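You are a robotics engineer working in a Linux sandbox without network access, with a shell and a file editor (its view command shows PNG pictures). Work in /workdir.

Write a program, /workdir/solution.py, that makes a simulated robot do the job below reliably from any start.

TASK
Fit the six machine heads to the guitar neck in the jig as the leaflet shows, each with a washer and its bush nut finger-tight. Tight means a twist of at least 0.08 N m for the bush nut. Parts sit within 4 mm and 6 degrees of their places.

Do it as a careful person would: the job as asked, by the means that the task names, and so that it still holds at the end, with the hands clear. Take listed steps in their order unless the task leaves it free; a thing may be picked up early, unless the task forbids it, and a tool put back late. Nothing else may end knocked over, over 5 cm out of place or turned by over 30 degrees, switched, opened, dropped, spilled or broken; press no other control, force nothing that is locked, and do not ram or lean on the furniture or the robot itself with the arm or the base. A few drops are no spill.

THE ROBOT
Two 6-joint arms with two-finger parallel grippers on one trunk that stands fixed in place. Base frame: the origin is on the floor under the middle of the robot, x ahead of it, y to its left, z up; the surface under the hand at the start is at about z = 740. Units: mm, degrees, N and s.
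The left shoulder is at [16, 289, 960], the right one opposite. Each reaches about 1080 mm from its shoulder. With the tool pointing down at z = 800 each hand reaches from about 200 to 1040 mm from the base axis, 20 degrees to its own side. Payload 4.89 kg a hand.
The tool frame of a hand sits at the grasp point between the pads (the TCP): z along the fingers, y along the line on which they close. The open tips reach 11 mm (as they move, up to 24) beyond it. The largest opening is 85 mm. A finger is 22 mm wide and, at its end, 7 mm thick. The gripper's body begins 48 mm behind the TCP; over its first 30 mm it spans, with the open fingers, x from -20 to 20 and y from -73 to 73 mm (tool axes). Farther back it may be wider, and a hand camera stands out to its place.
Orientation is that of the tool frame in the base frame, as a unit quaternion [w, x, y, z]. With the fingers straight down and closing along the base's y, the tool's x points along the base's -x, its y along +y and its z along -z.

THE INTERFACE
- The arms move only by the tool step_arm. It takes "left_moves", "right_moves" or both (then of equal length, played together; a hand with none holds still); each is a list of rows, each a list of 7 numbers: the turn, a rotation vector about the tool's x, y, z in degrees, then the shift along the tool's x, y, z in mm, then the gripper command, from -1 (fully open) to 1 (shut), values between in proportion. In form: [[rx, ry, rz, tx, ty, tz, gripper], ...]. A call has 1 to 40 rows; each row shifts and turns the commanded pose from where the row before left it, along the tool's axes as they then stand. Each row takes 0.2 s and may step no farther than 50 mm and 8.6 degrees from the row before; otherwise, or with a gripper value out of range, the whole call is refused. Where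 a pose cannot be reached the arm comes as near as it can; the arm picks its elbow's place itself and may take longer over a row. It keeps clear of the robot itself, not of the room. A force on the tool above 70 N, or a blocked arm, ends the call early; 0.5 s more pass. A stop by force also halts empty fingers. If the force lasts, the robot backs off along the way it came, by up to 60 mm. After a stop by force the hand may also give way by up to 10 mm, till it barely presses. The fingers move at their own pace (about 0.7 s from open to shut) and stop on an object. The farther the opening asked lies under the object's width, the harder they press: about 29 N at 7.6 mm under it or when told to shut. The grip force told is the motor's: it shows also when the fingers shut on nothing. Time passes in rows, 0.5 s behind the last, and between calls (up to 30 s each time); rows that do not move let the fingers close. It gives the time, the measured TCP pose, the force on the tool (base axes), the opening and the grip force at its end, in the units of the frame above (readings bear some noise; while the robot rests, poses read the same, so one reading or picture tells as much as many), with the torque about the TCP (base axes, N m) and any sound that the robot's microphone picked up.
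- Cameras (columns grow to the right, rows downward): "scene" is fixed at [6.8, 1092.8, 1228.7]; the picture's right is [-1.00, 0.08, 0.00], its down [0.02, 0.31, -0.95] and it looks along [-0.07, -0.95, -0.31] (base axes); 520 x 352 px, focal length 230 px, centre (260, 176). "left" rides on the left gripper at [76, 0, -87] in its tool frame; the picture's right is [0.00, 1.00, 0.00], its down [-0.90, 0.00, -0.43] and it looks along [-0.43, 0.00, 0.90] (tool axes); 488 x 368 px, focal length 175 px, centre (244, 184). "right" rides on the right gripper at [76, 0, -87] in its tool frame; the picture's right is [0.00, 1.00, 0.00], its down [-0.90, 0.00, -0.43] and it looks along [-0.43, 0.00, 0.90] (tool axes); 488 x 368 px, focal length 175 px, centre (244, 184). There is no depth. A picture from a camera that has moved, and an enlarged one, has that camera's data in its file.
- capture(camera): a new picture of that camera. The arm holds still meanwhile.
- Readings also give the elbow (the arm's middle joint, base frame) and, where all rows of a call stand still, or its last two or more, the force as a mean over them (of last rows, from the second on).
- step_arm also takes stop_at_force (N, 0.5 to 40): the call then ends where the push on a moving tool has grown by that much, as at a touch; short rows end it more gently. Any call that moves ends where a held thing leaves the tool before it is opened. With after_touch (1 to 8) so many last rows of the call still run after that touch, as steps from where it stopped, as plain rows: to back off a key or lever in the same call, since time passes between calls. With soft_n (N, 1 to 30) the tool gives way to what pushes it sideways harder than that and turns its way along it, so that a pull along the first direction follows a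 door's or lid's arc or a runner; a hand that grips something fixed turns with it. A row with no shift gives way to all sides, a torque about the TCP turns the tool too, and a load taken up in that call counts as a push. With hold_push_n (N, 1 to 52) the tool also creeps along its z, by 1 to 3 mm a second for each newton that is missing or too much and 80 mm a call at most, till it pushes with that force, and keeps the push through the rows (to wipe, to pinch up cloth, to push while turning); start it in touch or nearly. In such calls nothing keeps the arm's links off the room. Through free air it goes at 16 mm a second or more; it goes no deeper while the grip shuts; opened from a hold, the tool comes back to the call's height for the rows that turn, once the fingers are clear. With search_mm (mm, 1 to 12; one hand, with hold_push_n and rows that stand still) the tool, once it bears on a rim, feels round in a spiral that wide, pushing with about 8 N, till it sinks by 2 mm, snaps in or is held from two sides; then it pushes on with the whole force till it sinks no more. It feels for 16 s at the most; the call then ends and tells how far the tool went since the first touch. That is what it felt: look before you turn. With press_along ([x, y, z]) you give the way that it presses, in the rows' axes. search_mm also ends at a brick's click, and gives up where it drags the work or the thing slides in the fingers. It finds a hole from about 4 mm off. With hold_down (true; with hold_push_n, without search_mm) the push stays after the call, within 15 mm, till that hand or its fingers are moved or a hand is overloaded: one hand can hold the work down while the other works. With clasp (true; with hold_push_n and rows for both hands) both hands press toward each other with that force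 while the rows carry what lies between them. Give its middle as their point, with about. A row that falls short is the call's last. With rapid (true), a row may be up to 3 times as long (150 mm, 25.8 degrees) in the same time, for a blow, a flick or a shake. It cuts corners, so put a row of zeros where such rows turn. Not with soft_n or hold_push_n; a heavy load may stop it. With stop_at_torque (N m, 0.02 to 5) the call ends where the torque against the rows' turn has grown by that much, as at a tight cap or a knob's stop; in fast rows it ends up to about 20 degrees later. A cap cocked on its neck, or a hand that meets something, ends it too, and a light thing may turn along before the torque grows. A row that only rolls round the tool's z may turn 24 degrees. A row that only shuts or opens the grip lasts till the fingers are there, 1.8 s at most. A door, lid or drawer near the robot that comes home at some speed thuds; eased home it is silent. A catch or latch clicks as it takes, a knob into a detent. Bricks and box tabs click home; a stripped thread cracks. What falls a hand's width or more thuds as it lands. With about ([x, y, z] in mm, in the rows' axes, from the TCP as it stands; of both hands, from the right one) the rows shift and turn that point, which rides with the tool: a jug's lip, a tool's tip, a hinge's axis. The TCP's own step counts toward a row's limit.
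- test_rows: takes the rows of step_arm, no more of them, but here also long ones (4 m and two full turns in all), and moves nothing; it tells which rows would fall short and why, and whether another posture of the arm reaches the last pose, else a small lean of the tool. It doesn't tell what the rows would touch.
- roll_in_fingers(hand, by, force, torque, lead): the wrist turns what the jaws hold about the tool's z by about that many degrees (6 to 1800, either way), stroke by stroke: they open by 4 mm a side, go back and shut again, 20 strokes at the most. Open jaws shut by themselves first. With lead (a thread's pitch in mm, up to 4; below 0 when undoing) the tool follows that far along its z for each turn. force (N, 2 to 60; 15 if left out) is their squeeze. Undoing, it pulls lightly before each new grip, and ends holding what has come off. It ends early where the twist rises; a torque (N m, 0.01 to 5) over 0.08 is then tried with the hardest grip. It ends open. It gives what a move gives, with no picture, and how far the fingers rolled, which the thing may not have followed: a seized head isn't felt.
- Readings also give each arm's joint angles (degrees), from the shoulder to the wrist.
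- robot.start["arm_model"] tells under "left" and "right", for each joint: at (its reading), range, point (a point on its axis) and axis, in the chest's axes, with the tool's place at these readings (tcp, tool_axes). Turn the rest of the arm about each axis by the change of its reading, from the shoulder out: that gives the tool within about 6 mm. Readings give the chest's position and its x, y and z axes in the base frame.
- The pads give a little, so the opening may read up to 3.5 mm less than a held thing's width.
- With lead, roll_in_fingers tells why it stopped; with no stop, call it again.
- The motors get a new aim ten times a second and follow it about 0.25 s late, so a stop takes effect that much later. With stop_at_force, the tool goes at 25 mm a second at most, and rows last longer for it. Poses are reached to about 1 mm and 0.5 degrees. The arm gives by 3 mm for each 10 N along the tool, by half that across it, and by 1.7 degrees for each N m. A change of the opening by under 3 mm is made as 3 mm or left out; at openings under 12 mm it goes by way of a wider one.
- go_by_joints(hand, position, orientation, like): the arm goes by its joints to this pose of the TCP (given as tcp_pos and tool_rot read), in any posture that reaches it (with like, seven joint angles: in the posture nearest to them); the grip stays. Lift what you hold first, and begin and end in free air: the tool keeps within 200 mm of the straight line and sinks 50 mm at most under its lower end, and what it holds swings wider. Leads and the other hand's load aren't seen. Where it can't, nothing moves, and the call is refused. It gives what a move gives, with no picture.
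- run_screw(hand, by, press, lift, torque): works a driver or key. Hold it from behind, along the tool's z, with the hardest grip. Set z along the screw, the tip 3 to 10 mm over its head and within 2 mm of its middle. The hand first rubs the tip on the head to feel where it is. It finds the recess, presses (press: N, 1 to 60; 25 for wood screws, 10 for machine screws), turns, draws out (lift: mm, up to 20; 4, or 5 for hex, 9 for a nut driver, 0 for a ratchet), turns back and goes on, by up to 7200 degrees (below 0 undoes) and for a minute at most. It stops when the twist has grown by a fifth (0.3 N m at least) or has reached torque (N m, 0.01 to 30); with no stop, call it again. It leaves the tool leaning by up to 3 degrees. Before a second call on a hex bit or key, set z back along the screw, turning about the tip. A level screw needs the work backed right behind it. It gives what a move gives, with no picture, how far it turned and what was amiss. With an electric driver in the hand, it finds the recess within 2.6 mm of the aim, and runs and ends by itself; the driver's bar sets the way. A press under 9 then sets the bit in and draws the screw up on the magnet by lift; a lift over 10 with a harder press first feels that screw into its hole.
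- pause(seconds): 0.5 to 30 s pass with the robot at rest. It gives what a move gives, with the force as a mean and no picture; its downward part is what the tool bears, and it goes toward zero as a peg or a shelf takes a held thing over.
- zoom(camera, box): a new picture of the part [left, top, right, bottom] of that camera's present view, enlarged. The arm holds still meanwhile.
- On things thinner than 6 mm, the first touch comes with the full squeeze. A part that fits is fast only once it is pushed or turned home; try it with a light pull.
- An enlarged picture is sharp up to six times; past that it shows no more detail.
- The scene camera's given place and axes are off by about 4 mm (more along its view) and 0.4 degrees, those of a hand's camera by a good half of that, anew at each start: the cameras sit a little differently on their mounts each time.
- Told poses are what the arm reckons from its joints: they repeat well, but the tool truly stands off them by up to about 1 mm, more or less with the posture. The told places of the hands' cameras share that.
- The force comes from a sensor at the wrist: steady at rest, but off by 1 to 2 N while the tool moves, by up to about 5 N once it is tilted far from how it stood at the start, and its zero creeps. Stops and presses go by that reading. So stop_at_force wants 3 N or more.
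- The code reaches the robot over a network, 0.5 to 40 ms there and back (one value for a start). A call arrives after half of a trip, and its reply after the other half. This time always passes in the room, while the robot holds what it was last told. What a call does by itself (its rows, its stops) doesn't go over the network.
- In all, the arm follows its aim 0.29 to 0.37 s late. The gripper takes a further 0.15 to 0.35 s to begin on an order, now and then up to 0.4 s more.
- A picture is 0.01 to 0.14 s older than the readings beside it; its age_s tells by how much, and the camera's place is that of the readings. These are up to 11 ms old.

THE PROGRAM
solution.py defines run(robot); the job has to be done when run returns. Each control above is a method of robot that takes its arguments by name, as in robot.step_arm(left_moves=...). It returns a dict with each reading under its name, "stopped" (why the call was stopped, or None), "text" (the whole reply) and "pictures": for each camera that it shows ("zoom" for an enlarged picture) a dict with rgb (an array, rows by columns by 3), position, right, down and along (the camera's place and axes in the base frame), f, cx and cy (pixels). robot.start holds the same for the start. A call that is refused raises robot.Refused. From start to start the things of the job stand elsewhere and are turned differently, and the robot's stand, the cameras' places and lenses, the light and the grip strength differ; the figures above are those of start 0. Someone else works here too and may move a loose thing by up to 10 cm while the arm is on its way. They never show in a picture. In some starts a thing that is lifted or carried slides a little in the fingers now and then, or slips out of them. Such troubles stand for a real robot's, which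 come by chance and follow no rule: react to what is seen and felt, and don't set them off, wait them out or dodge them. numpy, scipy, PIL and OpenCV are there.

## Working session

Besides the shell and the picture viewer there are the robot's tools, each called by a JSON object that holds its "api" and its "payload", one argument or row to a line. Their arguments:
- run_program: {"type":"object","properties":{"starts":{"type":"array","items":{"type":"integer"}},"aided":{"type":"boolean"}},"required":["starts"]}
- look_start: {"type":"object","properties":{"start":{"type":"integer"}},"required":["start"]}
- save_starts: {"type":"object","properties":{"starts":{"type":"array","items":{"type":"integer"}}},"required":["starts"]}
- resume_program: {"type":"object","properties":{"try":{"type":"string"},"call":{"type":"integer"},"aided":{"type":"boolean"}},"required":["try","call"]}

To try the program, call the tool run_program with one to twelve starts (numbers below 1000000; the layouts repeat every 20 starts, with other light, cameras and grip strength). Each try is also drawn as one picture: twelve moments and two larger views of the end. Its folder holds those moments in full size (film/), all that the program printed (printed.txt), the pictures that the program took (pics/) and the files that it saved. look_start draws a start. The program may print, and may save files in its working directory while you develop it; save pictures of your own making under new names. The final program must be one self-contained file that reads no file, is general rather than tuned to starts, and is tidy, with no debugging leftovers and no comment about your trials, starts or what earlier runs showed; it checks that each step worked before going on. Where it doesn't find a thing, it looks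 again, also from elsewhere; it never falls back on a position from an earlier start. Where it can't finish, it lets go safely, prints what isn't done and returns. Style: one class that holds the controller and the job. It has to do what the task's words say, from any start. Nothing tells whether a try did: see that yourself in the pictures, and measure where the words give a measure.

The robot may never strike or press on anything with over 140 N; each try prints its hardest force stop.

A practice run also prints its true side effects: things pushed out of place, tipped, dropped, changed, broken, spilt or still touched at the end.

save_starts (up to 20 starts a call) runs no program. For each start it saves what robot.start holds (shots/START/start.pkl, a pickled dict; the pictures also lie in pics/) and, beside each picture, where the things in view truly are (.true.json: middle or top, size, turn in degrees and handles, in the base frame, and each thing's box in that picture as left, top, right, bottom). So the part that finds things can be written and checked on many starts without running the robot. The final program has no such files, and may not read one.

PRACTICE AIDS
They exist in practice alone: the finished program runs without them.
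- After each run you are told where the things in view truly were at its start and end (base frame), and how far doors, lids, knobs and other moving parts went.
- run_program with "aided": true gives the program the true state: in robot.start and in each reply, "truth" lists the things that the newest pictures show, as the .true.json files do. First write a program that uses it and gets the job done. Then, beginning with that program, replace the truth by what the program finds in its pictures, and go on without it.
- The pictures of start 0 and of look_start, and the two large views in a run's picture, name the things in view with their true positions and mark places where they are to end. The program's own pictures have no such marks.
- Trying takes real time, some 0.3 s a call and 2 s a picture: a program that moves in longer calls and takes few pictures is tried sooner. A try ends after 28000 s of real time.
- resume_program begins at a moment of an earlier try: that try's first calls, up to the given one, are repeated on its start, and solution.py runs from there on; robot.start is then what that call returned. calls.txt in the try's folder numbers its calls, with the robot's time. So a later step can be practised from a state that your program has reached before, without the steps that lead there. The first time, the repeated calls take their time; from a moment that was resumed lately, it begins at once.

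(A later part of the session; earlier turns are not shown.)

{"api": "run_program", "payload": {
  "starts": [1,2,4,5,6,7]
}}

```text
start 1: the program ran to its end; ended at 351 s after 229 calls; force stops 0; side effects: none; picture: runs/020_start1/film.png
truly, at the start (base frame, mm): guitar neck middle [694.0, -66.0, 779.0], turned -87.0 degrees; machine head middle [435.0, -230.0, 759.0], turned -9.0 degrees; washer middle [409.0, 274.0, 757.0], turned -93.0 degrees; machine head middle [430.0, -124.0, 759.0], turned -101.0 degrees; washer middle [407.0, 232.0, 757.0], turned -93.0 degrees; machine head middle [432.0, -42.0, 759.0], turned 38.0 degrees; washer middle [405.0, 190.0, 757.0], turned -93.0 degrees; machine head middle [435.0, -324.0, 759.0], turned 5.0 degrees; washer middle [403.0, 148.0, 757.0], turned -93.0 degrees; machine head middle [376.0, -239.0, 759.0], turned 170.0 degrees; washer middle [401.0, 106.0, 757.0], turned -93.0 degrees; machine head middle [367.0, -366.0, 759.0], turned 54.0 degrees; washer middle [400.0, 64.0, 757.0], turned -93.0 degrees; bush nut middle [443.0, 272.0, 753.0], turned -93.0 degrees; bush nut middle [441.0, 230.0, 753.0], turned -93.0 degrees; bush nut middle [439.0, 188.0, 753.0], turned -93.0 degrees
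truly, at the end (base frame, mm): guitar neck middle [547.0, -80.0, 777.0], turned -90.0 degrees; washer middle [409.0, 274.0, 757.0], turned -93.0 degrees; washer middle [407.0, 232.0, 757.0], turned -93.0 degrees; machine head middle [508.0, 201.0, 771.0], turned 90.0 degrees; washer middle [405.0, 190.0, 757.0], turned -93.0 degrees; machine head middle [508.0, 158.0, 771.0], turned 90.0 degrees; bush nut middle [443.0, 272.0, 753.0], turned -93.0 degrees; bush nut middle [441.0, 230.0, 753.0], turned -93.0 degrees; bush nut middle [439.0, 188.0, 753.0], turned -93.0 degrees; bush nut middle [437.0, 147.0, 753.0], turned -93.0 degrees; bush nut middle [435.0, 105.0, 753.0], turned -93.0 degrees; bush nut middle [434.0, 63.0, 753.0], turned -93.0 degrees; white parts box lid middle [552.0, 512.0, 741.0], turned to 0.0 degrees (shut 90.0, open 0.0); white parts box lid flap middle [552.0, 415.0, 741.0], turned to 0.0 degrees (shut 90.0, open 0.0); white parts box left lid wing middle [654.0, 509.0, 741.0], turned to 0.0 degrees (shut 90.0, open 0.0); white parts box middle [552.0, 722.0, 741.0], turned -180.0 degrees
truly, parts that move: white parts box right lid wing turns from 90 (shut) to 0 (open) degrees: 0 at the start, 0 to 0 on the way, 0 at the end; white parts box lid turns from 90 (shut) to 0 (open) degrees: 0 at the start, 0 to 0 on the way, 0 at the end; white parts box lid flap turns from 90 (shut) to 0 (open) degrees: 0 at the start, 0 to 0 on the way, 0 at the end; white parts box left lid wing turns from 90 (shut) to 0 (open) degrees: 0 at the start, 0 to 0 on the way, 0 at the end
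     0.  ] 1.0 14.7 [-0.38  0.17 -4.  ] [-0.2 -0.2 -0.2]
[278.8 #165] held [ 0.   -0.15  0.  ] 0.813 14.7
[278.8 #165] align [-0.46 -0.    0.6 ]
[278.8 #165] trim [ 0.46 -0.   -0.6 ] [0.  1.5]
[279.7 #166] trim [ 0.2   0.16 -0.5 ] [-0.5  0.5]
[284.3 #169] align [ 0.84  0.15 -0.42]
[285.2 #170] align [ 0.04 -0.15 -0.72]
[285.2 #170] trim [-0.07 -0.15  0.71] [ 0.5 -0. ]
[286.1 #171] sweep [ 0.06  0.15 -0.38] [-0.4 -1.2  3.2]
[287.2 #172] swept [ 0.26 -0.3   0.32] [-0.7 -2.1  4.4] 12.3 0.3
[291.0 #175] inspect 1 [-0.05  0.1   0.  ] 0.971 washer [-0.15 -0.15  0.  ] 0.978
[295.8 #178] align [-0.49  0.37 -0.3 ]
[297.3 #179] gripped washer [403.56 148.22 756.9    1.46   0.     0.  ] 1.0 14.7 [ 0.48  0.36 -3.9 ] [-0.2 -0.9  0.3]
[301.3 #182] held [-0.   -0.07 -0.  ] 0.791 14.7
[301.3 #182] align [ 0.28 -0.75  0.2 ]
[302.2 #183] align [0.18 0.35 0.1 ]
[302.2 #183] trim [-0.18  0.35 -0.1 ] [-1.  -0.5]
[303.1 #184] trim [0.04 0.04 0.  ] [-0.  0.]
[306.6 #186] align [-0.64 -0.14  0.3 ]
[306.6 #186] trim [ 0.63 -0.14 -0.3 ] [0.5 1.5]
[307.5 #187] trim [-0.8   0.4  -0.11] [-1. -2.]
[309.3 #189] sweep [ 0.33 -0.06 -0.09] [0.4 0.6 2.8]
[310.6 #190] swept [ 0.43 -0.16  0.01] [ 0.9 -0.2  2.8] 13.2 1.0
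[313.8 #193] inspect 2 [-0.1   0.15  0.  ] 0.968 washer [0.15 0.15 0.  ] 0.974
[316.6 #195] MISHAP place_washer the washer has been moved [-107.61   31.2    15.9 ] 23.1
[320.9 #200] survey washer [array([405.5 , 190.22]), array([409.02, 274.71]), array([406.67, 232.47]), array([439.53, 189.05]), array([440.7 , 231.29]), array([443.05, 273.53])]
[323.1 #202] MISHAP place_washer the washer has been moved [-107.96   32.25   14.9 ] 23.1
[327.7 #207] survey washer [array([405.49, 190.21]), array([406.67, 232.45]), array([409.01, 274.69]), array([439.52, 189.04]), array([440.69, 231.28]), array([443.04, 273.52])]
[329.8 #209] MISHAP place_washer the washer has been moved [-107.61   33.1    15.4 ] 23.1
[334.4 #214] survey washer [array([405.38, 189.9 ]), array([408.89, 274.29]), array([406.55, 232.1 ]), array([439.37, 188.73]), array([441.71, 230.93])]
[336.6 #216] MISHAP place_washer the washer has been moved [-107.36   33.2    15.2 ] 23.1
[341.1 #221] survey washer [array([405.24, 190.71]), array([408.75, 273.81]), array([407.58, 231.67]), array([439.18, 188.37]), array([442.69, 273.81]), array([440.35, 230.5 ])]
[343.3 #223] MISHAP place_washer the washer has been moved [-107.27   32.15   15.6 ] 23.1
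Stopped: 3 washers are not on their posts. Not done: the washers, the bush nuts.

start 2: the program ran to its end; ended at 1111 s after 499 calls; force stops 0; side effects: none; picture: runs/020_start2/film.png
truly, at the start (base frame, mm): guitar neck middle [759.0, -256.0, 779.0], turned -94.0 degrees; machine head middle [474.0, -156.0, 759.0], turned -5.0 degrees; washer middle [448.0, 131.0, 757.0], turned -93.0 degrees; machine head middle [454.0, -233.0, 759.0], turned 67.0 degrees; washer middle [445.0, 89.0, 757.0], turned -93.0 degrees; machine head middle [430.0, -298.0, 759.0], turned -76.0 degrees; washer middle [443.0, 47.0, 757.0], turned -93.0 degrees; machine head middle [482.0, -347.0, 759.0], turned -91.0 degrees; washer middle [441.0, 6.0, 757.0], turned -93.0 degrees; machine head middle [455.0, -455.0, 759.0], turned 129.0 degrees; washer middle [438.0, -36.0, 757.0], turned -93.0 degrees; machine head middle [470.0, -551.0, 759.0], turned 10.0 degrees; washer middle [436.0, -78.0, 757.0], turned -93.0 degrees; bush nut middle [482.0, 129.0, 753.0], turned -93.0 degrees; bush nut middle [479.0, 87.0, 753.0], turned -93.0 degrees; bush nut middle [477.0, 46.0, 753.0], turned -93.0 degrees
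truly, at the end (base frame, mm): guitar neck middle [597.0, -230.0, 777.0], turned -90.0 degrees; machine head middle [637.0, -38.0, 771.0], turned -91.0 degrees; washer middle [571.0, -36.0, 778.0], turned -94.0 degrees; machine head middle [557.0, 51.0, 771.0], turned 89.0 degrees; washer middle [571.0, 7.0, 778.0], turned -97.0 degrees; machine head middle [636.0, 48.0, 771.0], turned -90.0 degrees; washer middle [571.0, 50.0, 777.0], turned -95.0 degrees; machine head middle [636.0, 5.0, 771.0], turned -91.0 degrees; washer middle [623.0, -36.0, 778.0], turned -94.0 degrees; machine head middle [558.0, 9.0, 771.0], turned 89.0 degrees; washer middle [623.0, 7.0, 778.0], turned -90.0 degrees; machine head middle [558.0, -34.0, 771.0], turned 89.0 degrees; washer middle [623.0, 50.0, 777.0], turned -100.0 degrees; bush nut middle [571.0, -36.0, 778.0], turned -131.0 degrees; bush nut middle [571.0, 7.0, 778.0], turned -133.0 degrees; bush nut middle [571.0, 49.0, 778.0], turned -141.0 degrees
 -0.61  0.  ] [-0.9 -1.6  4.9] 12.4 0.7
[888.2 #418] inspect 4 [ 0.5  -0.35  0.  ] 0.977 washer [ 0.3 -0.6  0. ] 0.978
[891.0 #419] align [-0.01 -0.3   0.2 ]
[891.0 #419] trim [ 0.14 -0.27 -0.2 ] [0.5 0.5]
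[891.9 #420] trim [ 0.28  0.09 -0.1 ] [-0.   0.5]
[893.6 #422] sweep [ 0.04  0.04 -0.7 ] [-0.3 -0.3  1.2]
[894.9 #423] swept [0.09 0.03 0.2 ] [-0.6  0.   3.4] 12.4 0.2
[900.7 #427] align [-0.36  0.   -0.  ]
[902.2 #428] gripped bush nut [479.24  88.05 757.2   -2.99  -0.     0.  ] 1.0 10.7 [ 0.34 -0.01 -4.2 ] [-0.5 -0.6  1.3]
[905.9 #431] held [-0.37  0.23  0.  ] 0.931 10.7
[905.9 #431] align [0.06 0.39 0.4 ]
[905.9 #431] trim [-0.06  0.39 -0.4 ] [-1. -0.]
[906.9 #432] trim [-0.02  0.21 -0.09] [-0.5 -0. ]
[910.9 #434] nut down [-0.44  0.22 -3.59]
[912.6 #436] nut 4 [-26.1    0.13  34.95] 0.232 0.841
[916.3 #438] align [ 0.27 -0.31 -0.9 ]
[917.1 #439] align [ 0.11 -0.23  0.1 ]
[917.1 #439] trim [ 0.25  0.02 -0.1 ] [-0.   0.5]
[918.0 #440] trim [-0.05  0.25 -0.  ] [-0.5 -0. ]
   STOP roll_in_fingers the twist at the wrist rose to the torque asked for
   TEXT roll_in_fingers fingers rolled: 123.0 | strokes: 3
[994.8 #457] nut 4 [-25.7   -0.02  30.53] -1.982 0.6
[1000.0 #459] inspect 5 [ 0.4 -0.3  0. ] 0.95 washer [-0.6   0.98  0.  ] 0.974
[1003.0 #460] align [-0.43  0.01 -0.6 ]
[1003.0 #460] trim [0.36 0.24 0.6 ] [-0.5  1. ]
[1003.9 #461] trim [ 0.15 -0.05  0.5 ] [0.  0.5]
[1004.8 #462] sweep [ 0.07  0.19 -0.8 ] [-1.2 -0.2  2.9]
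[1005.8 #463] swept [0.26 0.34 0.  ] [-1.4  0.   5.1] 12.4 0.6
[1010.0 #466] inspect 5 [ 0.45 -0.05  0.  ] 0.979 washer [-0.08  0.08  0.  ] 0.967
[1015.1 #469] align [0.03 0.25 0.3 ]
[1016.4 #470] gripped bush nut [481.87 129.9  757.2   -3.08  -0.     0.  ] 1.0 10.7 [-0.02  0.24 -4.5 ] [-0.1 -0.1  1.2]
[1020.3 #473] held [0.22 0.15 0.  ] 0.932 10.7
[1020.3 #473] align [-0.46 -0.31 -0.2 ]
[1020.3 #473] trim [ 0.46 -0.31  0.2 ] [1.  1.5]
[1021.3 #474] trim [ 0.07 -0.03  0.32] [0. 0.]
[1024.5 #475] nut down [ 0.42  0.07 -3.09]
[1026.2 #477] nut 5 [-25.58 -42.87  34.95] -0.015 0.839
[1030.0 #479] align [ 0.74 -0.03 -0.4 ]
[1030.8 #480] align [-0.3  0.1 -0.2]
[1030.8 #480] trim [-0.23  0.21  0.2 ] [-0.5 -0.5]
[1031.7 #481] trim [-0.17  0.18  0.21] [-0.5 -0.5]
   STOP roll_in_fingers the twist at the wrist rose to the torque asked for
   TEXT roll_in_fingers fingers rolled: 123.0 | strokes: 3
[1104.8 #497] nut 5 [-25.63 -42.82  30.6 ] -3.126 0.615
[1106.7 #498] STATE fit_nuts
All six machine heads are fitted and their bush nuts are tight.

start 4: the program ran to its end; ended at 1131 s after 521 calls; force stops 0; side effects: none; picture: runs/020_start4/film.png
truly, at the start (base frame, mm): guitar neck middle [685.0, -140.0, 779.0], turned -87.0 degrees; machine head middle [405.0, -80.0, 759.0], turned -147.0 degrees; machine head middle [460.0, -231.0, 759.0], turned 0.0 degrees; washer middle [401.0, 179.0, 757.0], turned -94.0 degrees; machine head middle [411.0, -158.0, 759.0], turned 93.0 degrees; washer middle [398.0, 137.0, 757.0], turned -94.0 degrees; machine head middle [387.0, -303.0, 759.0], turned -19.0 degrees; washer middle [395.0, 95.0, 757.0], turned -94.0 degrees; machine head middle [423.0, -381.0, 759.0], turned -111.0 degrees; washer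 middle [392.0, 54.0, 757.0], turned -94.0 degrees; machine head middle [407.0, -212.0, 759.0], turned 92.0 degrees; washer middle [389.0, 12.0, 757.0], turned -94.0 degrees; bush nut middle [439.0, 218.0, 753.0], turned -94.0 degrees; bush nut middle [435.0, 177.0, 753.0], turned -94.0 degrees; bush nut middle [432.0, 135.0, 753.0], turned -94.0 degrees; bush nut middle [429.0, 93.0, 753.0], turned -94.0 degrees
truly, at the end (base frame, mm): guitar neck middle [546.0, -80.0, 777.0], turned -90.0 degrees; machine head middle [586.0, 198.0, 771.0], turned -92.0 degrees; washer middle [521.0, 114.0, 778.0], turned -89.0 degrees; machine head middle [508.0, 115.0, 771.0], turned 89.0 degrees; washer middle [521.0, 156.0, 778.0], turned -95.0 degrees; machine head middle [508.0, 158.0, 771.0], turned 88.0 degrees; washer middle [521.0, 200.0, 777.0], turned -95.0 degrees; machine head middle [586.0, 155.0, 771.0], turned -92.0 degrees; washer middle [573.0, 114.0, 778.0], turned -97.0 degrees; machine head middle [587.0, 112.0, 771.0], turned -91.0 degrees; washer middle [573.0, 157.0, 778.0], turned -96.0 degrees; machine head middle [507.0, 201.0, 771.0], turned 89.0 degrees; washer middle [573.0, 199.0, 777.0], turned -96.0 degrees; bush nut middle [521.0, 114.0, 778.0], turned -129.0 degrees; bush nut middle [521.0, 156.0, 778.0], turned -123.0 degrees; bush nut middle [521.0, 200.0, 778.0], turned -135.0 degrees
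truly, parts that move: white parts box right lid wing turns from 90 (shut) to 0 (open) degrees: 0 at the start, 0 to 0 on the way, 0 at the end; white parts box right back ear turns from 90 (shut) to 0 (open) degrees: 0 at the start, 0 to 0 on the way, 0 at the end; white parts box lid turns from 90 (shut) to 0 (open) degrees: 0 at the start, 0 to 0 on the way, 0 at the end; white parts box back wall turns from 90 (shut) to 0 (open) degrees: -0 at the start, -0 to -0 on the way, -0 at the end; white parts box lid flap turns from 90 (shut) to 0 (open) degrees: 0 at the start, 0 to 0 on the way, 0 at the end; white parts box right side turns from 90 (shut) to 0 (open) degrees: -0 at the start, -0 to -0 on the way, -0 at the end; white parts box left lid wing turns from 90 (shut) to 0 (open) degrees: 0 at the start, 0 to 0 on the way, 0 at the end
 0. 0.] 0.963 washer [0.75 1.05 0.  ] 0.967
[872.2 #435] align [-0.07 -0.12 -0.5 ]
[872.2 #435] trim [-0.01 -0.14  0.5 ] [ 0.5 -0. ]
[874.0 #436] sweep [ 0.23  0.35 -0.7 ] [1.6 0.1 1.3]
[879.7 #437] swept [0.78 0.43 0.5 ] [ 0.3 -0.9  4.6] 10.1 0.1
[884.1 #440] inspect 4 [-0.2   0.15  0.  ] 0.974 washer [0.52 0.38 0.  ] 0.964
[889.1 #443] align [-0.32  0.22  0.6 ]
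[890.4 #444] gripped bush nut [435.33 176.47 756.8   -4.54  -0.     0.  ] 1.0 10.7 [ 0.35  0.21 -4.8 ] [-0.1 -0.9 -0.7]
[894.0 #447] held [-0. -0.  0.] 0.91 10.7
[894.0 #447] align [ 0.53 -0.26  0.2 ]
[894.0 #447] trim [-0.54 -0.26 -0.2 ] [ 1.  -1.5]
[895.0 #448] trim [-0.23 -0.21 -0.19] [ 0.5 -0.5]
[899.3 #450] nut down [ 0.29  0.05 -3.39]
[900.6 #452] nut 4 [-26.     0.16  35.03] -0.2 0.837
[904.4 #454] align [-0.12  0.69 -0.1 ]
[905.3 #455] align [-0.02 -0.81 -0.2 ]
[906.2 #456] align [-0.12 -0.11  0.1 ]
[906.2 #456] trim [ 0.03  0.16 -0.1 ] [-0.5  0. ]
   STOP roll_in_fingers the twist at the wrist rose to the torque asked for
   TEXT roll_in_fingers fingers rolled: 180.0 | strokes: 4
[1007.7 #476] nut 4 [-25.9   -0.04  30.6 ] 0.344 0.618
[1011.4 #478] inspect 5 [-0.25  0.15  0.  ] 0.964 washer [ 0.75 -0.52  0.  ] 0.975
[1015.4 #479] align [-0.26  0.18  0.2 ]
[1015.4 #479] trim [ 0.    0.31 -0.2 ] [-0.5  0. ]
[1016.2 #480] trim [-0.01  0.3  -0.2 ] [-0.5 -0. ]
[1018.0 #482] sweep [ 0.02 -0.07 -0.7 ] [-0.3 -0.2  0.3]
[1019.4 #483] swept [ 0.16 -0.14  0.1 ] [-0.1 -0.4  2.3] 12.0 0.2
[1023.8 #486] inspect 5 [-0.05  0.45  0.  ] 0.977 washer [ 0.3  -0.22  0.  ] 0.97
[1028.8 #489] align [-0.08  0.54  0.1 ]
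[1030.1 #490] gripped bush nut [438.43 218.3  756.8   -4.45  -0.     0.  ] 1.0 10.7 [ 0.03  0.53 -4.3 ] [-0.1  0.  -1. ]
[1033.9 #493] held [-0.37  0.   -0.  ] 0.906 10.7
[1033.9 #493] align [-0.89 -0.2   0.3 ]
[1034.9 #494] align [ 0.01 -0.3   0.1 ]
[1034.9 #494] trim [-0.01 -0.3  -0.1 ] [ 1. -0.]
[1035.8 #495] trim [ 0.19 -0.14 -0.09] [0.5 0.5]
[1039.0 #496] nut down [ 0.05  0.08 -3.6 ]
[1040.3 #498] nut 5 [-25.97 -42.59  34.8 ] 0.002 0.832
[1044.4 #500] align [ 0.64  0.23 -0.8 ]
[1045.3 #501] align [-0.46 -0.17  0.3 ]
[1045.3 #501] trim [-0.08  0.49 -0.3 ] [-1. -0.]
[1046.2 #502] trim [ 0.05  0.28 -0.39] [-0.5  0. ]
   STOP roll_in_fingers the twist at the wrist rose to the torque asked for
   TEXT roll_in_fingers fingers rolled: 180.0 | strokes: 4
[1125.7 #519] nut 5 [-25.72 -42.84  30.52] -1.833 0.602
[1127.5 #520] STATE fit_nuts
All six machine heads are fitted and their bush nuts are tight.

start 5: the program ran to its end; ended at 1214 s after 470 calls; force stops 0; side effects: none; picture: runs/020_start5/film.png
truly, at the start (base frame, mm): guitar neck middle [674.0, -115.0, 779.0], turned -92.0 degrees; machine head middle [444.0, -149.0, 759.0], turned -13.0 degrees; washer middle [397.0, 204.0, 757.0], turned -92.0 degrees; washer middle [396.0, 162.0, 757.0], turned -92.0 degrees; washer middle [395.0, 120.0, 757.0], turned -92.0 degrees; machine head middle [435.0, -83.0, 759.0], turned 4.0 degrees; washer middle [393.0, 78.0, 757.0], turned -92.0 degrees; washer middle [392.0, 36.0, 757.0], turned -92.0 degrees; washer middle [391.0, -6.0, 757.0], turned -92.0 degrees; bush nut middle [431.0, 203.0, 753.0], turned -92.0 degrees; bush nut middle [430.0, 161.0, 753.0], turned -92.0 degrees; bush nut middle [429.0, 119.0, 753.0], turned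 -92.0 degrees; bush nut middle [427.0, 77.0, 753.0], turned -92.0 degrees; bush nut middle [426.0, 35.0, 753.0], turned -92.0 degrees; bush nut middle [425.0, -7.0, 753.0], turned -92.0 degrees; neck stand middle [673.0, -123.0, 753.0], turned -92.0 degrees
truly, at the end (base frame, mm): guitar neck middle [548.0, -130.0, 777.0], turned -90.0 degrees; washer middle [521.0, 63.0, 778.0], turned -92.0 degrees; machine head middle [508.0, 108.0, 771.0], turned 88.0 degrees; washer middle [521.0, 106.0, 778.0], turned -94.0 degrees; machine head middle [508.0, 65.0, 771.0], turned 90.0 degrees; machine head middle [508.0, 151.0, 771.0], turned 90.0 degrees; machine head middle [586.0, 62.0, 771.0], turned -92.0 degrees; bush nut middle [431.0, 203.0, 753.0], turned -92.0 degrees; bush nut middle [521.0, 107.0, 778.0], turned -146.0 degrees; white parts box right back ear middle [440.0, 565.0, 741.0], turned to 0.0 degrees (shut 90.0, open 0.0); white parts box right lid wing middle [450.0, 459.0, 741.0], turned to 0.0 degrees (shut 90.0, open 0.0); white parts box back wall middle [552.0, 564.0, 741.0], turned to -0.0 degrees (shut 90.0, open 0.0); white parts box lid middle [552.0, 462.0, 741.0], turned to 0.0 degrees (shut 90.0, open 0.0); white parts box right side middle [440.0, 672.0, 741.0], turned to -0.0 degrees (shut 90.0, open 0.0); white parts box middle [552.0, 672.0, 741.0], turned -180.0 degrees; white parts box lid flap middle [552.0, 365.0, 741.0], turned to 0.0 degrees (shut 90.0, open 0.0)
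truly, parts that move: white parts box lid flap turns from 90 (shut) to 0 (open) degrees: 0 at the start, 0 to 0 on the way, 0 at the end; white parts box lid turns from 90 (shut) to 0 (open) degrees: 0 at the start, 0 to 0 on the way, 0 at the end; white parts box left lid wing turns from 90 (shut) to 0 (open) degrees: 0 at the start, 0 to 0 on the way, 0 at the end; white parts box right lid wing turns from 90 (shut) to 0 (open) degrees: 0 at the start, 0 to 0 on the way, 0 at the end; white parts box right back ear turns from 90 (shut) to 0 (open) degrees: 0 at the start, 0 to 0 on the way, 0 at the end; white parts box back wall turns from 90 (shut) to 0 (open) degrees: -0 at the start, -0 to -0 on the way, -0 at the end; white parts box right side turns from 90 (shut) to 0 (open) degrees: -0 at the start, -0 to -0 on the way, -0 at the end
6 #367] trim [ 0.24 -0.41  0.6 ] [1.  0.5]
[821.5 #368] trim [ 0.23 -0.41  0.61] [1.  0.5]
   STOP roll_in_fingers the twist at the wrist rose to the torque asked for
   TEXT roll_in_fingers fingers rolled: 123.0 | strokes: 3
[939.3 #389] nut 3 [-25.94  43.31  30.6 ] -1.347 0.555
[943.3 #391] inspect 4 [ 0.35 -0.1   0.  ] 0.964 washer [ 0.22 -0.38  0.  ] 0.969
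[948.0 #394] align [-0.33  0.34  0.4 ]
[949.4 #395] gripped bush nut [430.07 161.39 757.5   -1.69  -0.     0.  ] 1.0 10.7 [ 0.32  0.34 -4.7 ] [-0.2  0.1  0.1]
[953.0 #398] held [0.   0.15 0.  ] 0.947 10.7
[953.0 #398] align [ 0.49  0.1  -0.4 ]
[953.0 #398] trim [-0.49  0.1   0.4 ] [-0.5 -1.5]
[954.1 #399] trim [-0.12 -0.06  0.4 ] [ 0.  -0.5]
[957.4 #400] nut down [ 0.27  0.16 -3.2 ]
[958.7 #402] nut 4 [-25.5    0.16  35.03] 0.108 0.824
[962.8 #404] align [-0.07  0.18  0.3 ]
[962.8 #404] trim [-0.19 -0.04 -0.3 ] [ 0.  -0.5]
   TEXT roll_in_fingers fingers rolled: 700.0 | strokes: 8
[1111.2 #420] nut 4 [-25.55  -0.29  30.68] 2.841 0.602
[1116.7 #422] align [ 0.18 -0.1   0.4 ]
[1116.7 #422] trim [ 0.18 -0.08 -0.4 ] [0.  0.5]
   STOP roll_in_fingers the twist at the wrist rose to the torque asked for
   TEXT roll_in_fingers fingers rolled: 286.0 | strokes: 6
[1156.1 #424] nut 4 [-25.6   -0.19  30.6 ] 4.001 0.569
[1163.5 #426] inspect 5 [ 0.3 -0.1  0. ] 0.976 washer [0.15 0.08 0.  ] 0.965
[1166.0 #428] MISHAP place_nut the bush nut has been moved [-55.51  75.41  15.4 ] 17.7
[1171.3 #433] inspect 5 [ 0.2 -0.2  0. ] 0.97 washer [0.15 0.08 0.  ] 0.968
[1173.8 #435] survey bush nut [array([431.25, 202.96]), array([492.33, 181.81])]
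[1176.0 #437] MISHAP place_nut the bush nut has been moved [-55.22  74.76  15.9 ] 18.3
[1181.1 #442] inspect 5 [0.1  0.05 0.  ] 0.968 washer [0.15 0.   0.  ] 0.961
[1183.6 #444] survey bush nut [array([431.2 , 202.85]), array([492.27, 181.71])]
[1185.8 #446] MISHAP place_nut the bush nut has been moved [-55.02  74.51  15.3 ] 18.3
[1190.9 #451] inspect 5 [-0.05  0.1   0.  ] 0.97 washer [0.15 0.08 0.  ] 0.969
[1193.4 #453] survey bush nut [array([431.33, 203.17]), array([492.45, 182.01])]
[1195.6 #455] MISHAP place_nut the bush nut has been moved [-55.61  75.51  15.6 ] 18.3
[1200.9 #460] inspect 5 [ 0.2 -0.2  0. ] 0.975 washer [0.15 0.08 0.  ] 0.963
[1203.4 #462] survey bush nut [array([431.17, 202.77]), array([492.22, 181.63])]
[1205.6 #464] MISHAP place_nut the bush nut has been moved [-54.62  74.51  15.1 ] 18.3
Stopped: 1 bush nuts are not on their posts. Not done: the bush nuts.

start 6: the program ran to its end; ended at 364 s after 260 calls; force stops 0; side effects: none; picture: runs/020_start6/film.png
truly, at the start (base frame, mm): guitar neck middle [808.0, -144.0, 779.0], turned -86.0 degrees; machine head middle [528.0, -72.0, 759.0], turned -174.0 degrees; washer middle [519.0, 256.0, 757.0], turned -90.0 degrees; machine head middle [543.0, -138.0, 759.0], turned 166.0 degrees; washer middle [519.0, 214.0, 757.0], turned -90.0 degrees; machine head middle [484.0, -216.0, 759.0], turned 165.0 degrees; washer middle [518.0, 172.0, 757.0], turned -90.0 degrees; machine head middle [500.0, -443.0, 759.0], turned -151.0 degrees; washer middle [518.0, 130.0, 757.0], turned -90.0 degrees; machine head middle [488.0, -333.0, 759.0], turned -6.0 degrees; washer middle [518.0, 88.0, 757.0], turned -90.0 degrees; machine head middle [556.0, -295.0, 759.0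], turned 89.0 degrees; washer middle [518.0, 46.0, 757.0], turned -90.0 degrees; bush nut middle [553.0, 256.0, 753.0], turned -90.0 degrees; bush nut middle [553.0, 214.0, 753.0], turned -90.0 degrees; bush nut middle [552.0, 172.0, 753.0], turned -90.0 degrees
truly, at the end (base frame, mm): guitar neck middle [647.0, -79.0, 777.0], turned -90.0 degrees; washer middle [519.0, 256.0, 757.0], turned -90.0 degrees; machine head middle [608.0, 158.0, 771.0], turned 90.0 degrees; machine head middle [608.0, 201.0, 771.0], turned 90.0 degrees; washer middle [622.0, 200.0, 778.0], turned -90.0 degrees; machine head middle [687.0, 112.0, 771.0], turned -90.0 degrees; machine head middle [608.0, 115.0, 771.0], turned 90.0 degrees; bush nut middle [553.0, 256.0, 753.0], turned -90.0 degrees; bush nut middle [553.0, 214.0, 753.0], turned -90.0 degrees; bush nut middle [552.0, 172.0, 753.0], turned -90.0 degrees; bush nut middle [552.0, 130.0, 753.0], turned -90.0 degrees; bush nut middle [552.0, 88.0, 753.0], turned -90.0 degrees; bush nut middle [552.0, 46.0, 753.0], turned -90.0 degrees; white parts box right lid wing middle [550.0, 509.0, 741.0], turned to 0.0 degrees (shut 90.0, open 0.0); white parts box right back ear middle [540.0, 615.0, 741.0], turned to 0.0 degrees (shut 90.0, open 0.0); white parts box lid middle [652.0, 512.0, 741.0], turned to 0.0 degrees (shut 90.0, open 0.0)
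truly, parts that move: white parts box right lid wing turns from 90 (shut) to 0 (open) degrees: 0 at the start, 0 to 0 on the way, 0 at the end; white parts box right back ear turns from 90 (shut) to 0 (open) degrees: 0 at the start, 0 to 0 on the way, 0 at the end; white parts box lid turns from 90 (shut) to 0 (open) degrees: 0 at the start, 0 to 0 on the way, 0 at the end
  0.6  1. ]
[283.0 #184] swept [ 0.18 -0.67  0.  ] [-0.5 -0.2  3.9] 12.8 0.4
[286.2 #187] inspect 2 [0.35 0.25 0.  ] 0.97 washer [ 0.6 -0.6  0. ] 0.969
[290.8 #190] align [-0.36  0.32  0.  ]
[291.8 #191] gripped washer [518.54 171.97 757.3   10.86   0.     0.  ] 0.99 14.8 [ 0.26  0.31 -4.2 ] [-0.4  0.3  0.2]
[295.2 #194] held [ 0.3  -0.07  0.  ] 0.823 14.8
[295.2 #194] align [ 0.62 -0.04  0.4 ]
[296.1 #195] align [-0.48 -0.1   0.1 ]
[296.1 #195] trim [ 0.48 -0.1  -0.1 ] [0.5 1.5]
[296.9 #196] trim [ 0.15 -0.08 -0.08] [0.  0.5]
[299.8 #198] align [-0.5  -0.24  0.09]
[299.8 #198] trim [ 0.5  -0.24 -0.08] [0.5 1. ]
[300.6 #199] trim [0.26 0.11 0.04] [-0.5  0.5]
[302.2 #201] sweep [ 0.06  0.14 -0.17] [-0.4  0.1  2.8]
[303.4 #202] swept [ 0.11  0.59 -0.07] [-0.8  1.4  3.6] 13.1 0.5
[306.7 #205] inspect 3 [0.5  0.25 0.  ] 0.958 washer [0.22 0.07 0.  ] 0.983
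[310.7 #208] align [-0.33 -0.07 -0.5 ]
[311.9 #209] gripped washer [518.77 214.03 757.3  -15.38   0.     0.  ] 0.521 14.8 [ 0.43 -0.07 -3.7 ] [-0.9  0.  -0.1]
[315.3 #212] held [-0.6  0.   0. ] 0.601 14.8
[315.3 #212] align [1.   0.22 0.5 ]
[316.2 #213] align [-0.5   0.02  0.2 ]
[316.2 #213] trim [ 0.5   0.02 -0.2 ] [-0.   1.5]
[317.0 #214] trim [ 0.27  0.02 -0.17] [-0.   0.5]
[320.7 #217] align [-0.3   0.22 -0.51]
[320.7 #217] trim [0.29 0.22 0.52] [-0.5  0.5]
[321.5 #218] trim [0.23 0.22 0.64] [-0.5  0.5]
[323.1 #220] sweep [-0.79  0.02 -0.17] [-1.9  1.2  5.1]
[324.3 #221] swept [-0.69 -0.23 -0.17] [-0.8  0.2  5.1] 12.8 0.1
[327.8 #224] inspect 4 [0.35 0.6  0.  ] 0.973 washer [0.38 0.07 0.  ] 0.975
[330.1 #226] MISHAP place_washer the washer has been moved [-93.22  58.18  14.7 ] 22.9
[334.6 #231] survey washer [array([519.39, 255.71]), array([553.37, 213.54]), array([553.37, 255.71])]
[336.7 #233] MISHAP place_washer the washer has been moved [-93.17  57.88  15.6 ] 22.9
[341.2 #238] survey washer [array([519.53, 256.11]), array([553.54, 213.88]), array([553.54, 256.11])]
[343.3 #240] MISHAP place_washer the washer has been moved [-93.32  57.23  15.5 ] 22.9
[347.8 #245] survey washer [array([519.26, 255.33]), array([553.2 , 214.37]), array([553.2, 256.5])]
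[349.9 #247] MISHAP place_washer the washer has been moved [-93.27  57.93  15.7 ] 22.9
[354.4 #252] survey washer [array([519.07, 255.94]), array([552.95, 255.94]), array([552.95, 213.88])]
[356.5 #254] MISHAP place_washer the washer has been moved [-93.62  57.08  14.9 ] 22.9
Stopped: 1 washers are not on their posts. Not done: the washers, the bush nuts.

start 7: the program ran to its end; ended at 1063 s after 510 calls; force stops 0; side effects: none; picture: runs/020_start7/film.png
truly, at the start (base frame, mm): guitar neck middle [794.0, -129.0, 779.0], turned -87.0 degrees; machine head middle [480.0, -198.0, 759.0], turned 141.0 degrees; washer middle [503.0, 152.0, 757.0], turned -90.0 degrees; machine head middle [557.0, -188.0, 759.0], turned 6.0 degrees; washer middle [503.0, 110.0, 757.0], turned -90.0 degrees; machine head middle [561.0, -373.0, 759.0], turned 6.0 degrees; washer middle [504.0, 68.0, 757.0], turned -90.0 degrees; machine head middle [531.0, -283.0, 759.0], turned -6.0 degrees; washer middle [504.0, 26.0, 757.0], turned -90.0 degrees; machine head middle [492.0, -400.0, 759.0], turned -35.0 degrees; washer middle [504.0, -16.0, 757.0], turned -90.0 degrees; machine head middle [535.0, -467.0, 759.0], turned 118.0 degrees; washer middle [504.0, -58.0, 757.0], turned -90.0 degrees; bush nut middle [537.0, 152.0, 753.0], turned -90.0 degrees; bush nut middle [537.0, 110.0, 753.0], turned -90.0 degrees; bush nut middle [538.0, 68.0, 753.0], turned -90.0 degrees
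truly, at the end (base frame, mm): guitar neck middle [647.0, -180.0, 777.0], turned -90.0 degrees; machine head middle [607.0, 15.0, 771.0], turned 89.0 degrees; washer middle [621.0, 14.0, 778.0], turned -90.0 degrees; machine head middle [607.0, 58.0, 771.0], turned 89.0 degrees; washer middle [621.0, 57.0, 778.0], turned -90.0 degrees; machine head middle [608.0, 101.0, 771.0], turned 88.0 degrees; machine head middle [686.0, 12.0, 771.0], turned -92.0 degrees; bush nut middle [621.0, 14.0, 778.0], turned -146.0 degrees; bush nut middle [621.0, 57.0, 778.0], turned -130.0 degrees; white parts box middle [652.0, 622.0, 741.0], turned -180.0 degrees; white parts box lid middle [652.0, 412.0, 741.0], turned to 0.0 degrees (shut 90.0, open 0.0); white parts box lid flap middle [652.0, 315.0, 741.0], turned to 0.0 degrees (shut 90.0, open 0.0); white parts box left lid wing middle [754.0, 409.0, 741.0], turned to 0.0 degrees (shut 90.0, open 0.0)
truly, parts that move: white parts box lid turns from 90 (shut) to 0 (open) degrees: 0 at the start, 0 to 0 on the way, 0 at the end; white parts box lid flap turns from 90 (shut) to 0 (open) degrees: 0 at the start, 0 to 0 on the way, 0 at the end; white parts box left lid wing turns from 90 (shut) to 0 (open) degrees: 0 at the start, 0 to 0 on the way, 0 at the end
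] [ 0.2 -0.3  0.1]
[829.2 #415] held [-0.15 -0.    0.  ] 0.915 10.8
[829.2 #415] align [0.49 0.37 0.7 ]
[830.2 #416] align [ 0.59  0.47 -0.6 ]
[830.2 #416] trim [-0.59  0.47  0.6 ] [-1.5 -1.5]
[831.1 #417] trim [-0.35 -0.12  1.52] [ 0.5 -1. ]
[835.0 #419] nut down [ 0.17  0.04 -3.69]
[836.3 #421] nut 4 [-26.2    0.35  34.88] -0.368 0.812
[840.3 #423] align [-0.11 -0.18 -0.4 ]
[840.3 #423] trim [0.1  0.19 0.4 ] [-0.5  0. ]
   STOP roll_in_fingers the twist at the wrist rose to the torque asked for
   TEXT roll_in_fingers fingers rolled: 106.0 | strokes: 3
[916.5 #439] nut 4 [-25.85  -0.25  30.38] -0.183 0.598
[921.8 #441] inspect 5 [ 0.   -0.05  0.  ] 0.973 washer [-0.22  0.45  0.  ] 0.942
[924.2 #443] MISHAP place_nut the bush nut has been moved [-54.83  75.49  14.4 ] 18.0
[929.1 #448] inspect 5 [0.2 0.  0. ] 0.971 washer [-0.22  0.53  0.  ] 0.931
[931.6 #450] survey bush nut [array([537.06, 152.47]), array([591.98, 131.44])]
[933.7 #452] MISHAP place_nut the bush nut has been moved [-55.08  76.24  15.6 ] 19.2
[938.8 #457] inspect 5 [0.   0.05 0.  ] 0.975 washer [-0.22  0.45  0.  ] 0.936
[941.3 #459] survey bush nut [array([536.81, 153.02]), array([591.63, 132.03])]
[943.4 #461] MISHAP place_nut the bush nut has been moved [-54.83  75.54  15.7 ] 19.2
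[948.3 #466] inspect 5 [-0.15 -0.05  0.  ] 0.972 washer [-0.22  0.53  0.  ] 0.943
[950.7 #468] survey bush nut [array([537.12, 152.62]), array([592.05, 131.57])]
[952.8 #470] MISHAP place_nut the bush nut has been moved [-54.73  75.34  15.1 ] 19.2
[957.7 #475] inspect 5 [0.1 0.  0. ] 0.973 washer [-0.22  0.45  0.  ] 0.943
[960.2 #477] survey bush nut [array([536.91, 152.11])]
[964.4 #480] align [-0.01  0.35  0.1 ]
[965.7 #481] gripped bush nut [537.54 152.25 756.5    0.1   -0.    -0.  ] 1.0 10.8 [ 0.02  0.35 -4.3 ] [ 0.2  0.  -0.3]
[969.6 #484] held [-0.45 -0.   -0.  ] 0.943 10.8
[969.6 #484] align [ 0.02 -0.04 -0.4 ]
[969.6 #484] trim [-0.03 -0.04  0.4 ] [ 0. -0.]
[973.0 #485] nut down [-0.12 -0.06 -3.8 ]
[974.0 #487] nut 5 [-26.36 -43.05  35.03] 0.458 0.845
[978.0 #489] align [ 0.62 -0.21 -0.2 ]
[978.9 #490] align [-0.48  0.09 -0.5 ]
[978.9 #490] trim [-0.32  0.36  0.5 ] [-1. -1.]
[979.8 #491] trim [-0.21  0.32  0.72] [-1.  -0.5]
   STOP roll_in_fingers the twist at the wrist rose to the torque asked for
   TEXT roll_in_fingers fingers rolled: 79.0 | strokes: 3
[1056.2 #508] nut 5 [-26.16 -42.9   30.3 ] -0.662 0.571
[1058.1 #509] STATE fit_nuts
All six machine heads are fitted and their bush nuts are tight.
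```

```bash
cd /workdir; for d in runs/020_*; do echo $d; grep 'MISHAP\|STATE\|Stopped\|All six\|STOP\|Error\|stuck\|searched' $d/printed.txt | cut -c1-220; done
```

```text
runs/020_start1
[61.1 #31] STATE set_up
[196.6 #110] STATE fit_heads
[231.7 #131] STATE fit_neck
[316.6 #195] MISHAP place_washer the washer has been moved [-107.61   31.2    15.9 ] 23.1
[323.1 #202] MISHAP place_washer the washer has been moved [-107.96   32.25   14.9 ] 23.1
[329.8 #209] MISHAP place_washer the washer has been moved [-107.61   33.1    15.4 ] 23.1
[336.6 #216] MISHAP place_washer the washer has been moved [-107.36   33.2    15.2 ] 23.1
[343.3 #223] MISHAP place_washer the washer has been moved [-107.27   32.15   15.6 ] 23.1
Stopped: 3 washers are not on their posts. Not done: the washers, the bush nuts.
runs/020_start2
[58.8 #31] STATE set_up
[196.9 #105] STATE fit_heads
[226.3 #124] STATE fit_neck
[365.0 #233] STATE fit_washers
   STOP roll_in_fingers the twist at the wrist rose to the torque asked for
[522.6 #290] searched [ 0.36 -0.02 -3.87]
   STOP roll_in_fingers the twist at the wrist rose to the torque asked for
   STOP roll_in_fingers the twist at the wrist rose to the torque asked for
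   STOP step_arm stopped in row 1 (left hand): it sank and bears again, or is held from two sides; the commanded pose is now the measured one
[766.0 #372] searched [-1.18  0.5  -3.69]
   STOP roll_in_fingers the twist at the wrist rose to the torque asked for
   STOP roll_in_fingers the twist at the wrist rose to the torque asked for
   STOP roll_in_fingers the twist at the wrist rose to the torque asked for
[1106.7 #498] STATE fit_nuts
All six machine heads are fitted and their bush nuts are tight.
runs/020_start4
[60.7 #31] STATE set_up
[182.5 #105] STATE fit_heads
[217.0 #126] STATE fit_neck
[364.3 #235] STATE fit_washers
   STOP roll_in_fingers the twist at the wrist rose to the torque asked for
   STOP roll_in_fingers the twist at the wrist rose to the torque asked for
   STOP step_arm stopped in row 12 (left hand): the held thing left the tool; the commanded pose is now the measured one
[692.4 #368] MISHAP screw stopped in row 12 (left hand): the held thing left the tool; the commanded pose is now the measured one [ 26.41 -42.13  30.4 ] 8.8
   STOP roll_in_fingers the twist at the wrist rose to the torque asked for
   STOP roll_in_fingers the twist at the wrist rose to the torque asked for
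   STOP roll_in_fingers the twist at the wrist rose to the torque asked for
   STOP roll_in_fingers the twist at the wrist rose to the torque asked for
[1127.5 #520] STATE fit_nuts
All six machine heads are fitted and their bush nuts are tight.
runs/020_start5
[60.5 #31] STATE set_up
[203.3 #109] STATE fit_heads
[233.6 #128] STATE fit_neck
[394.2 #233] STATE fit_washers
   STOP roll_in_fingers the twist at the wrist rose to the torque asked for
   STOP step_arm stopped in row 1 (left hand): it sank and bears again, or is held from two sides; the commanded pose is now the measured one
[561.6 #293] searched [ 0.3   0.14 -3.7 ]
   STOP roll_in_fingers the twist at the wrist rose to the torque asked for
   STOP roll_in_fingers the twist at the wrist rose to the torque asked for
   STOP roll_in_fingers the twist at the wrist rose to the torque asked for
   STOP roll_in_fingers the twist at the wrist rose to the torque asked for
[1166.0 #428] MISHAP place_nut the bush nut has been moved [-55.51  75.41  15.4 ] 17.7
[1176.0 #437] MISHAP place_nut the bush nut has been moved [-55.22  74.76  15.9 ] 18.3
[1185.8 #446] MISHAP place_nut the bush nut has been moved [-55.02  74.51  15.3 ] 18.3
[1195.6 #455] MISHAP place_nut the bush nut has been moved [-55.61  75.51  15.6 ] 18.3
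[1205.6 #464] MISHAP place_nut the bush nut has been moved [-54.62  74.51  15.1 ] 18.3
Stopped: 1 bush nuts are not on their posts. Not done: the bush nuts.
runs/020_start6
[58.2 #31] STATE set_up
[178.1 #107] STATE fit_heads
[210.7 #126] STATE fit_neck
[330.1 #226] MISHAP place_washer the washer has been moved [-93.22  58.18  14.7 ] 22.9
[336.7 #233] MISHAP place_washer the washer has been moved [-93.17  57.88  15.6 ] 22.9
[343.3 #240] MISHAP place_washer the washer has been moved [-93.32  57.23  15.5 ] 22.9
[349.9 #247] MISHAP place_washer the washer has been moved [-93.27  57.93  15.7 ] 22.9
[356.5 #254] MISHAP place_washer the washer has been moved [-93.62  57.08  14.9 ] 22.9
Stopped: 1 washers are not on their posts. Not done: the washers, the bush nuts.
runs/020_start7
[58.6 #31] STATE set_up
   STOP step_arm stopped in row 6 (right hand): the held thing left the tool; the commanded pose is now the measured one
[182.9 #101] MISHAP seat_head stopped in row 6 (right hand): the held thing left the tool; the commanded pose is now the measured one [ -88.93 -474.32   63.5 ] 0.0
[208.2 #120] STATE fit_heads
[244.7 #143] STATE fit_neck
[388.8 #258] STATE fit_washers
   STOP roll_in_fingers the twist at the wrist rose to the torque asked for
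   STOP roll_in_fingers the twist at the wrist rose to the torque asked for
   STOP roll_in_fingers the twist at the wrist rose to the torque asked for
   STOP roll_in_fingers the twist at the wrist rose to the torque asked for
   STOP roll_in_fingers the twist at the wrist rose to the torque asked for
[924.2 #443] MISHAP place_nut the bush nut has been moved [-54.83  75.49  14.4 ] 18.0
[933.7 #452] MISHAP place_nut the bush nut has been moved [-55.08  76.24  15.6 ] 19.2
[943.4 #461] MISHAP place_nut the bush nut has been moved [-54.83  75.54  15.7 ] 19.2
[952.8 #470] MISHAP place_nut the bush nut has been moved [-54.73  75.34  15.1 ] 19.2
   STOP roll_in_fingers the twist at the wrist rose to the torque asked for
[1058.1 #509] STATE fit_nuts
All six machine heads are fitted and their bush nuts are tight.
```

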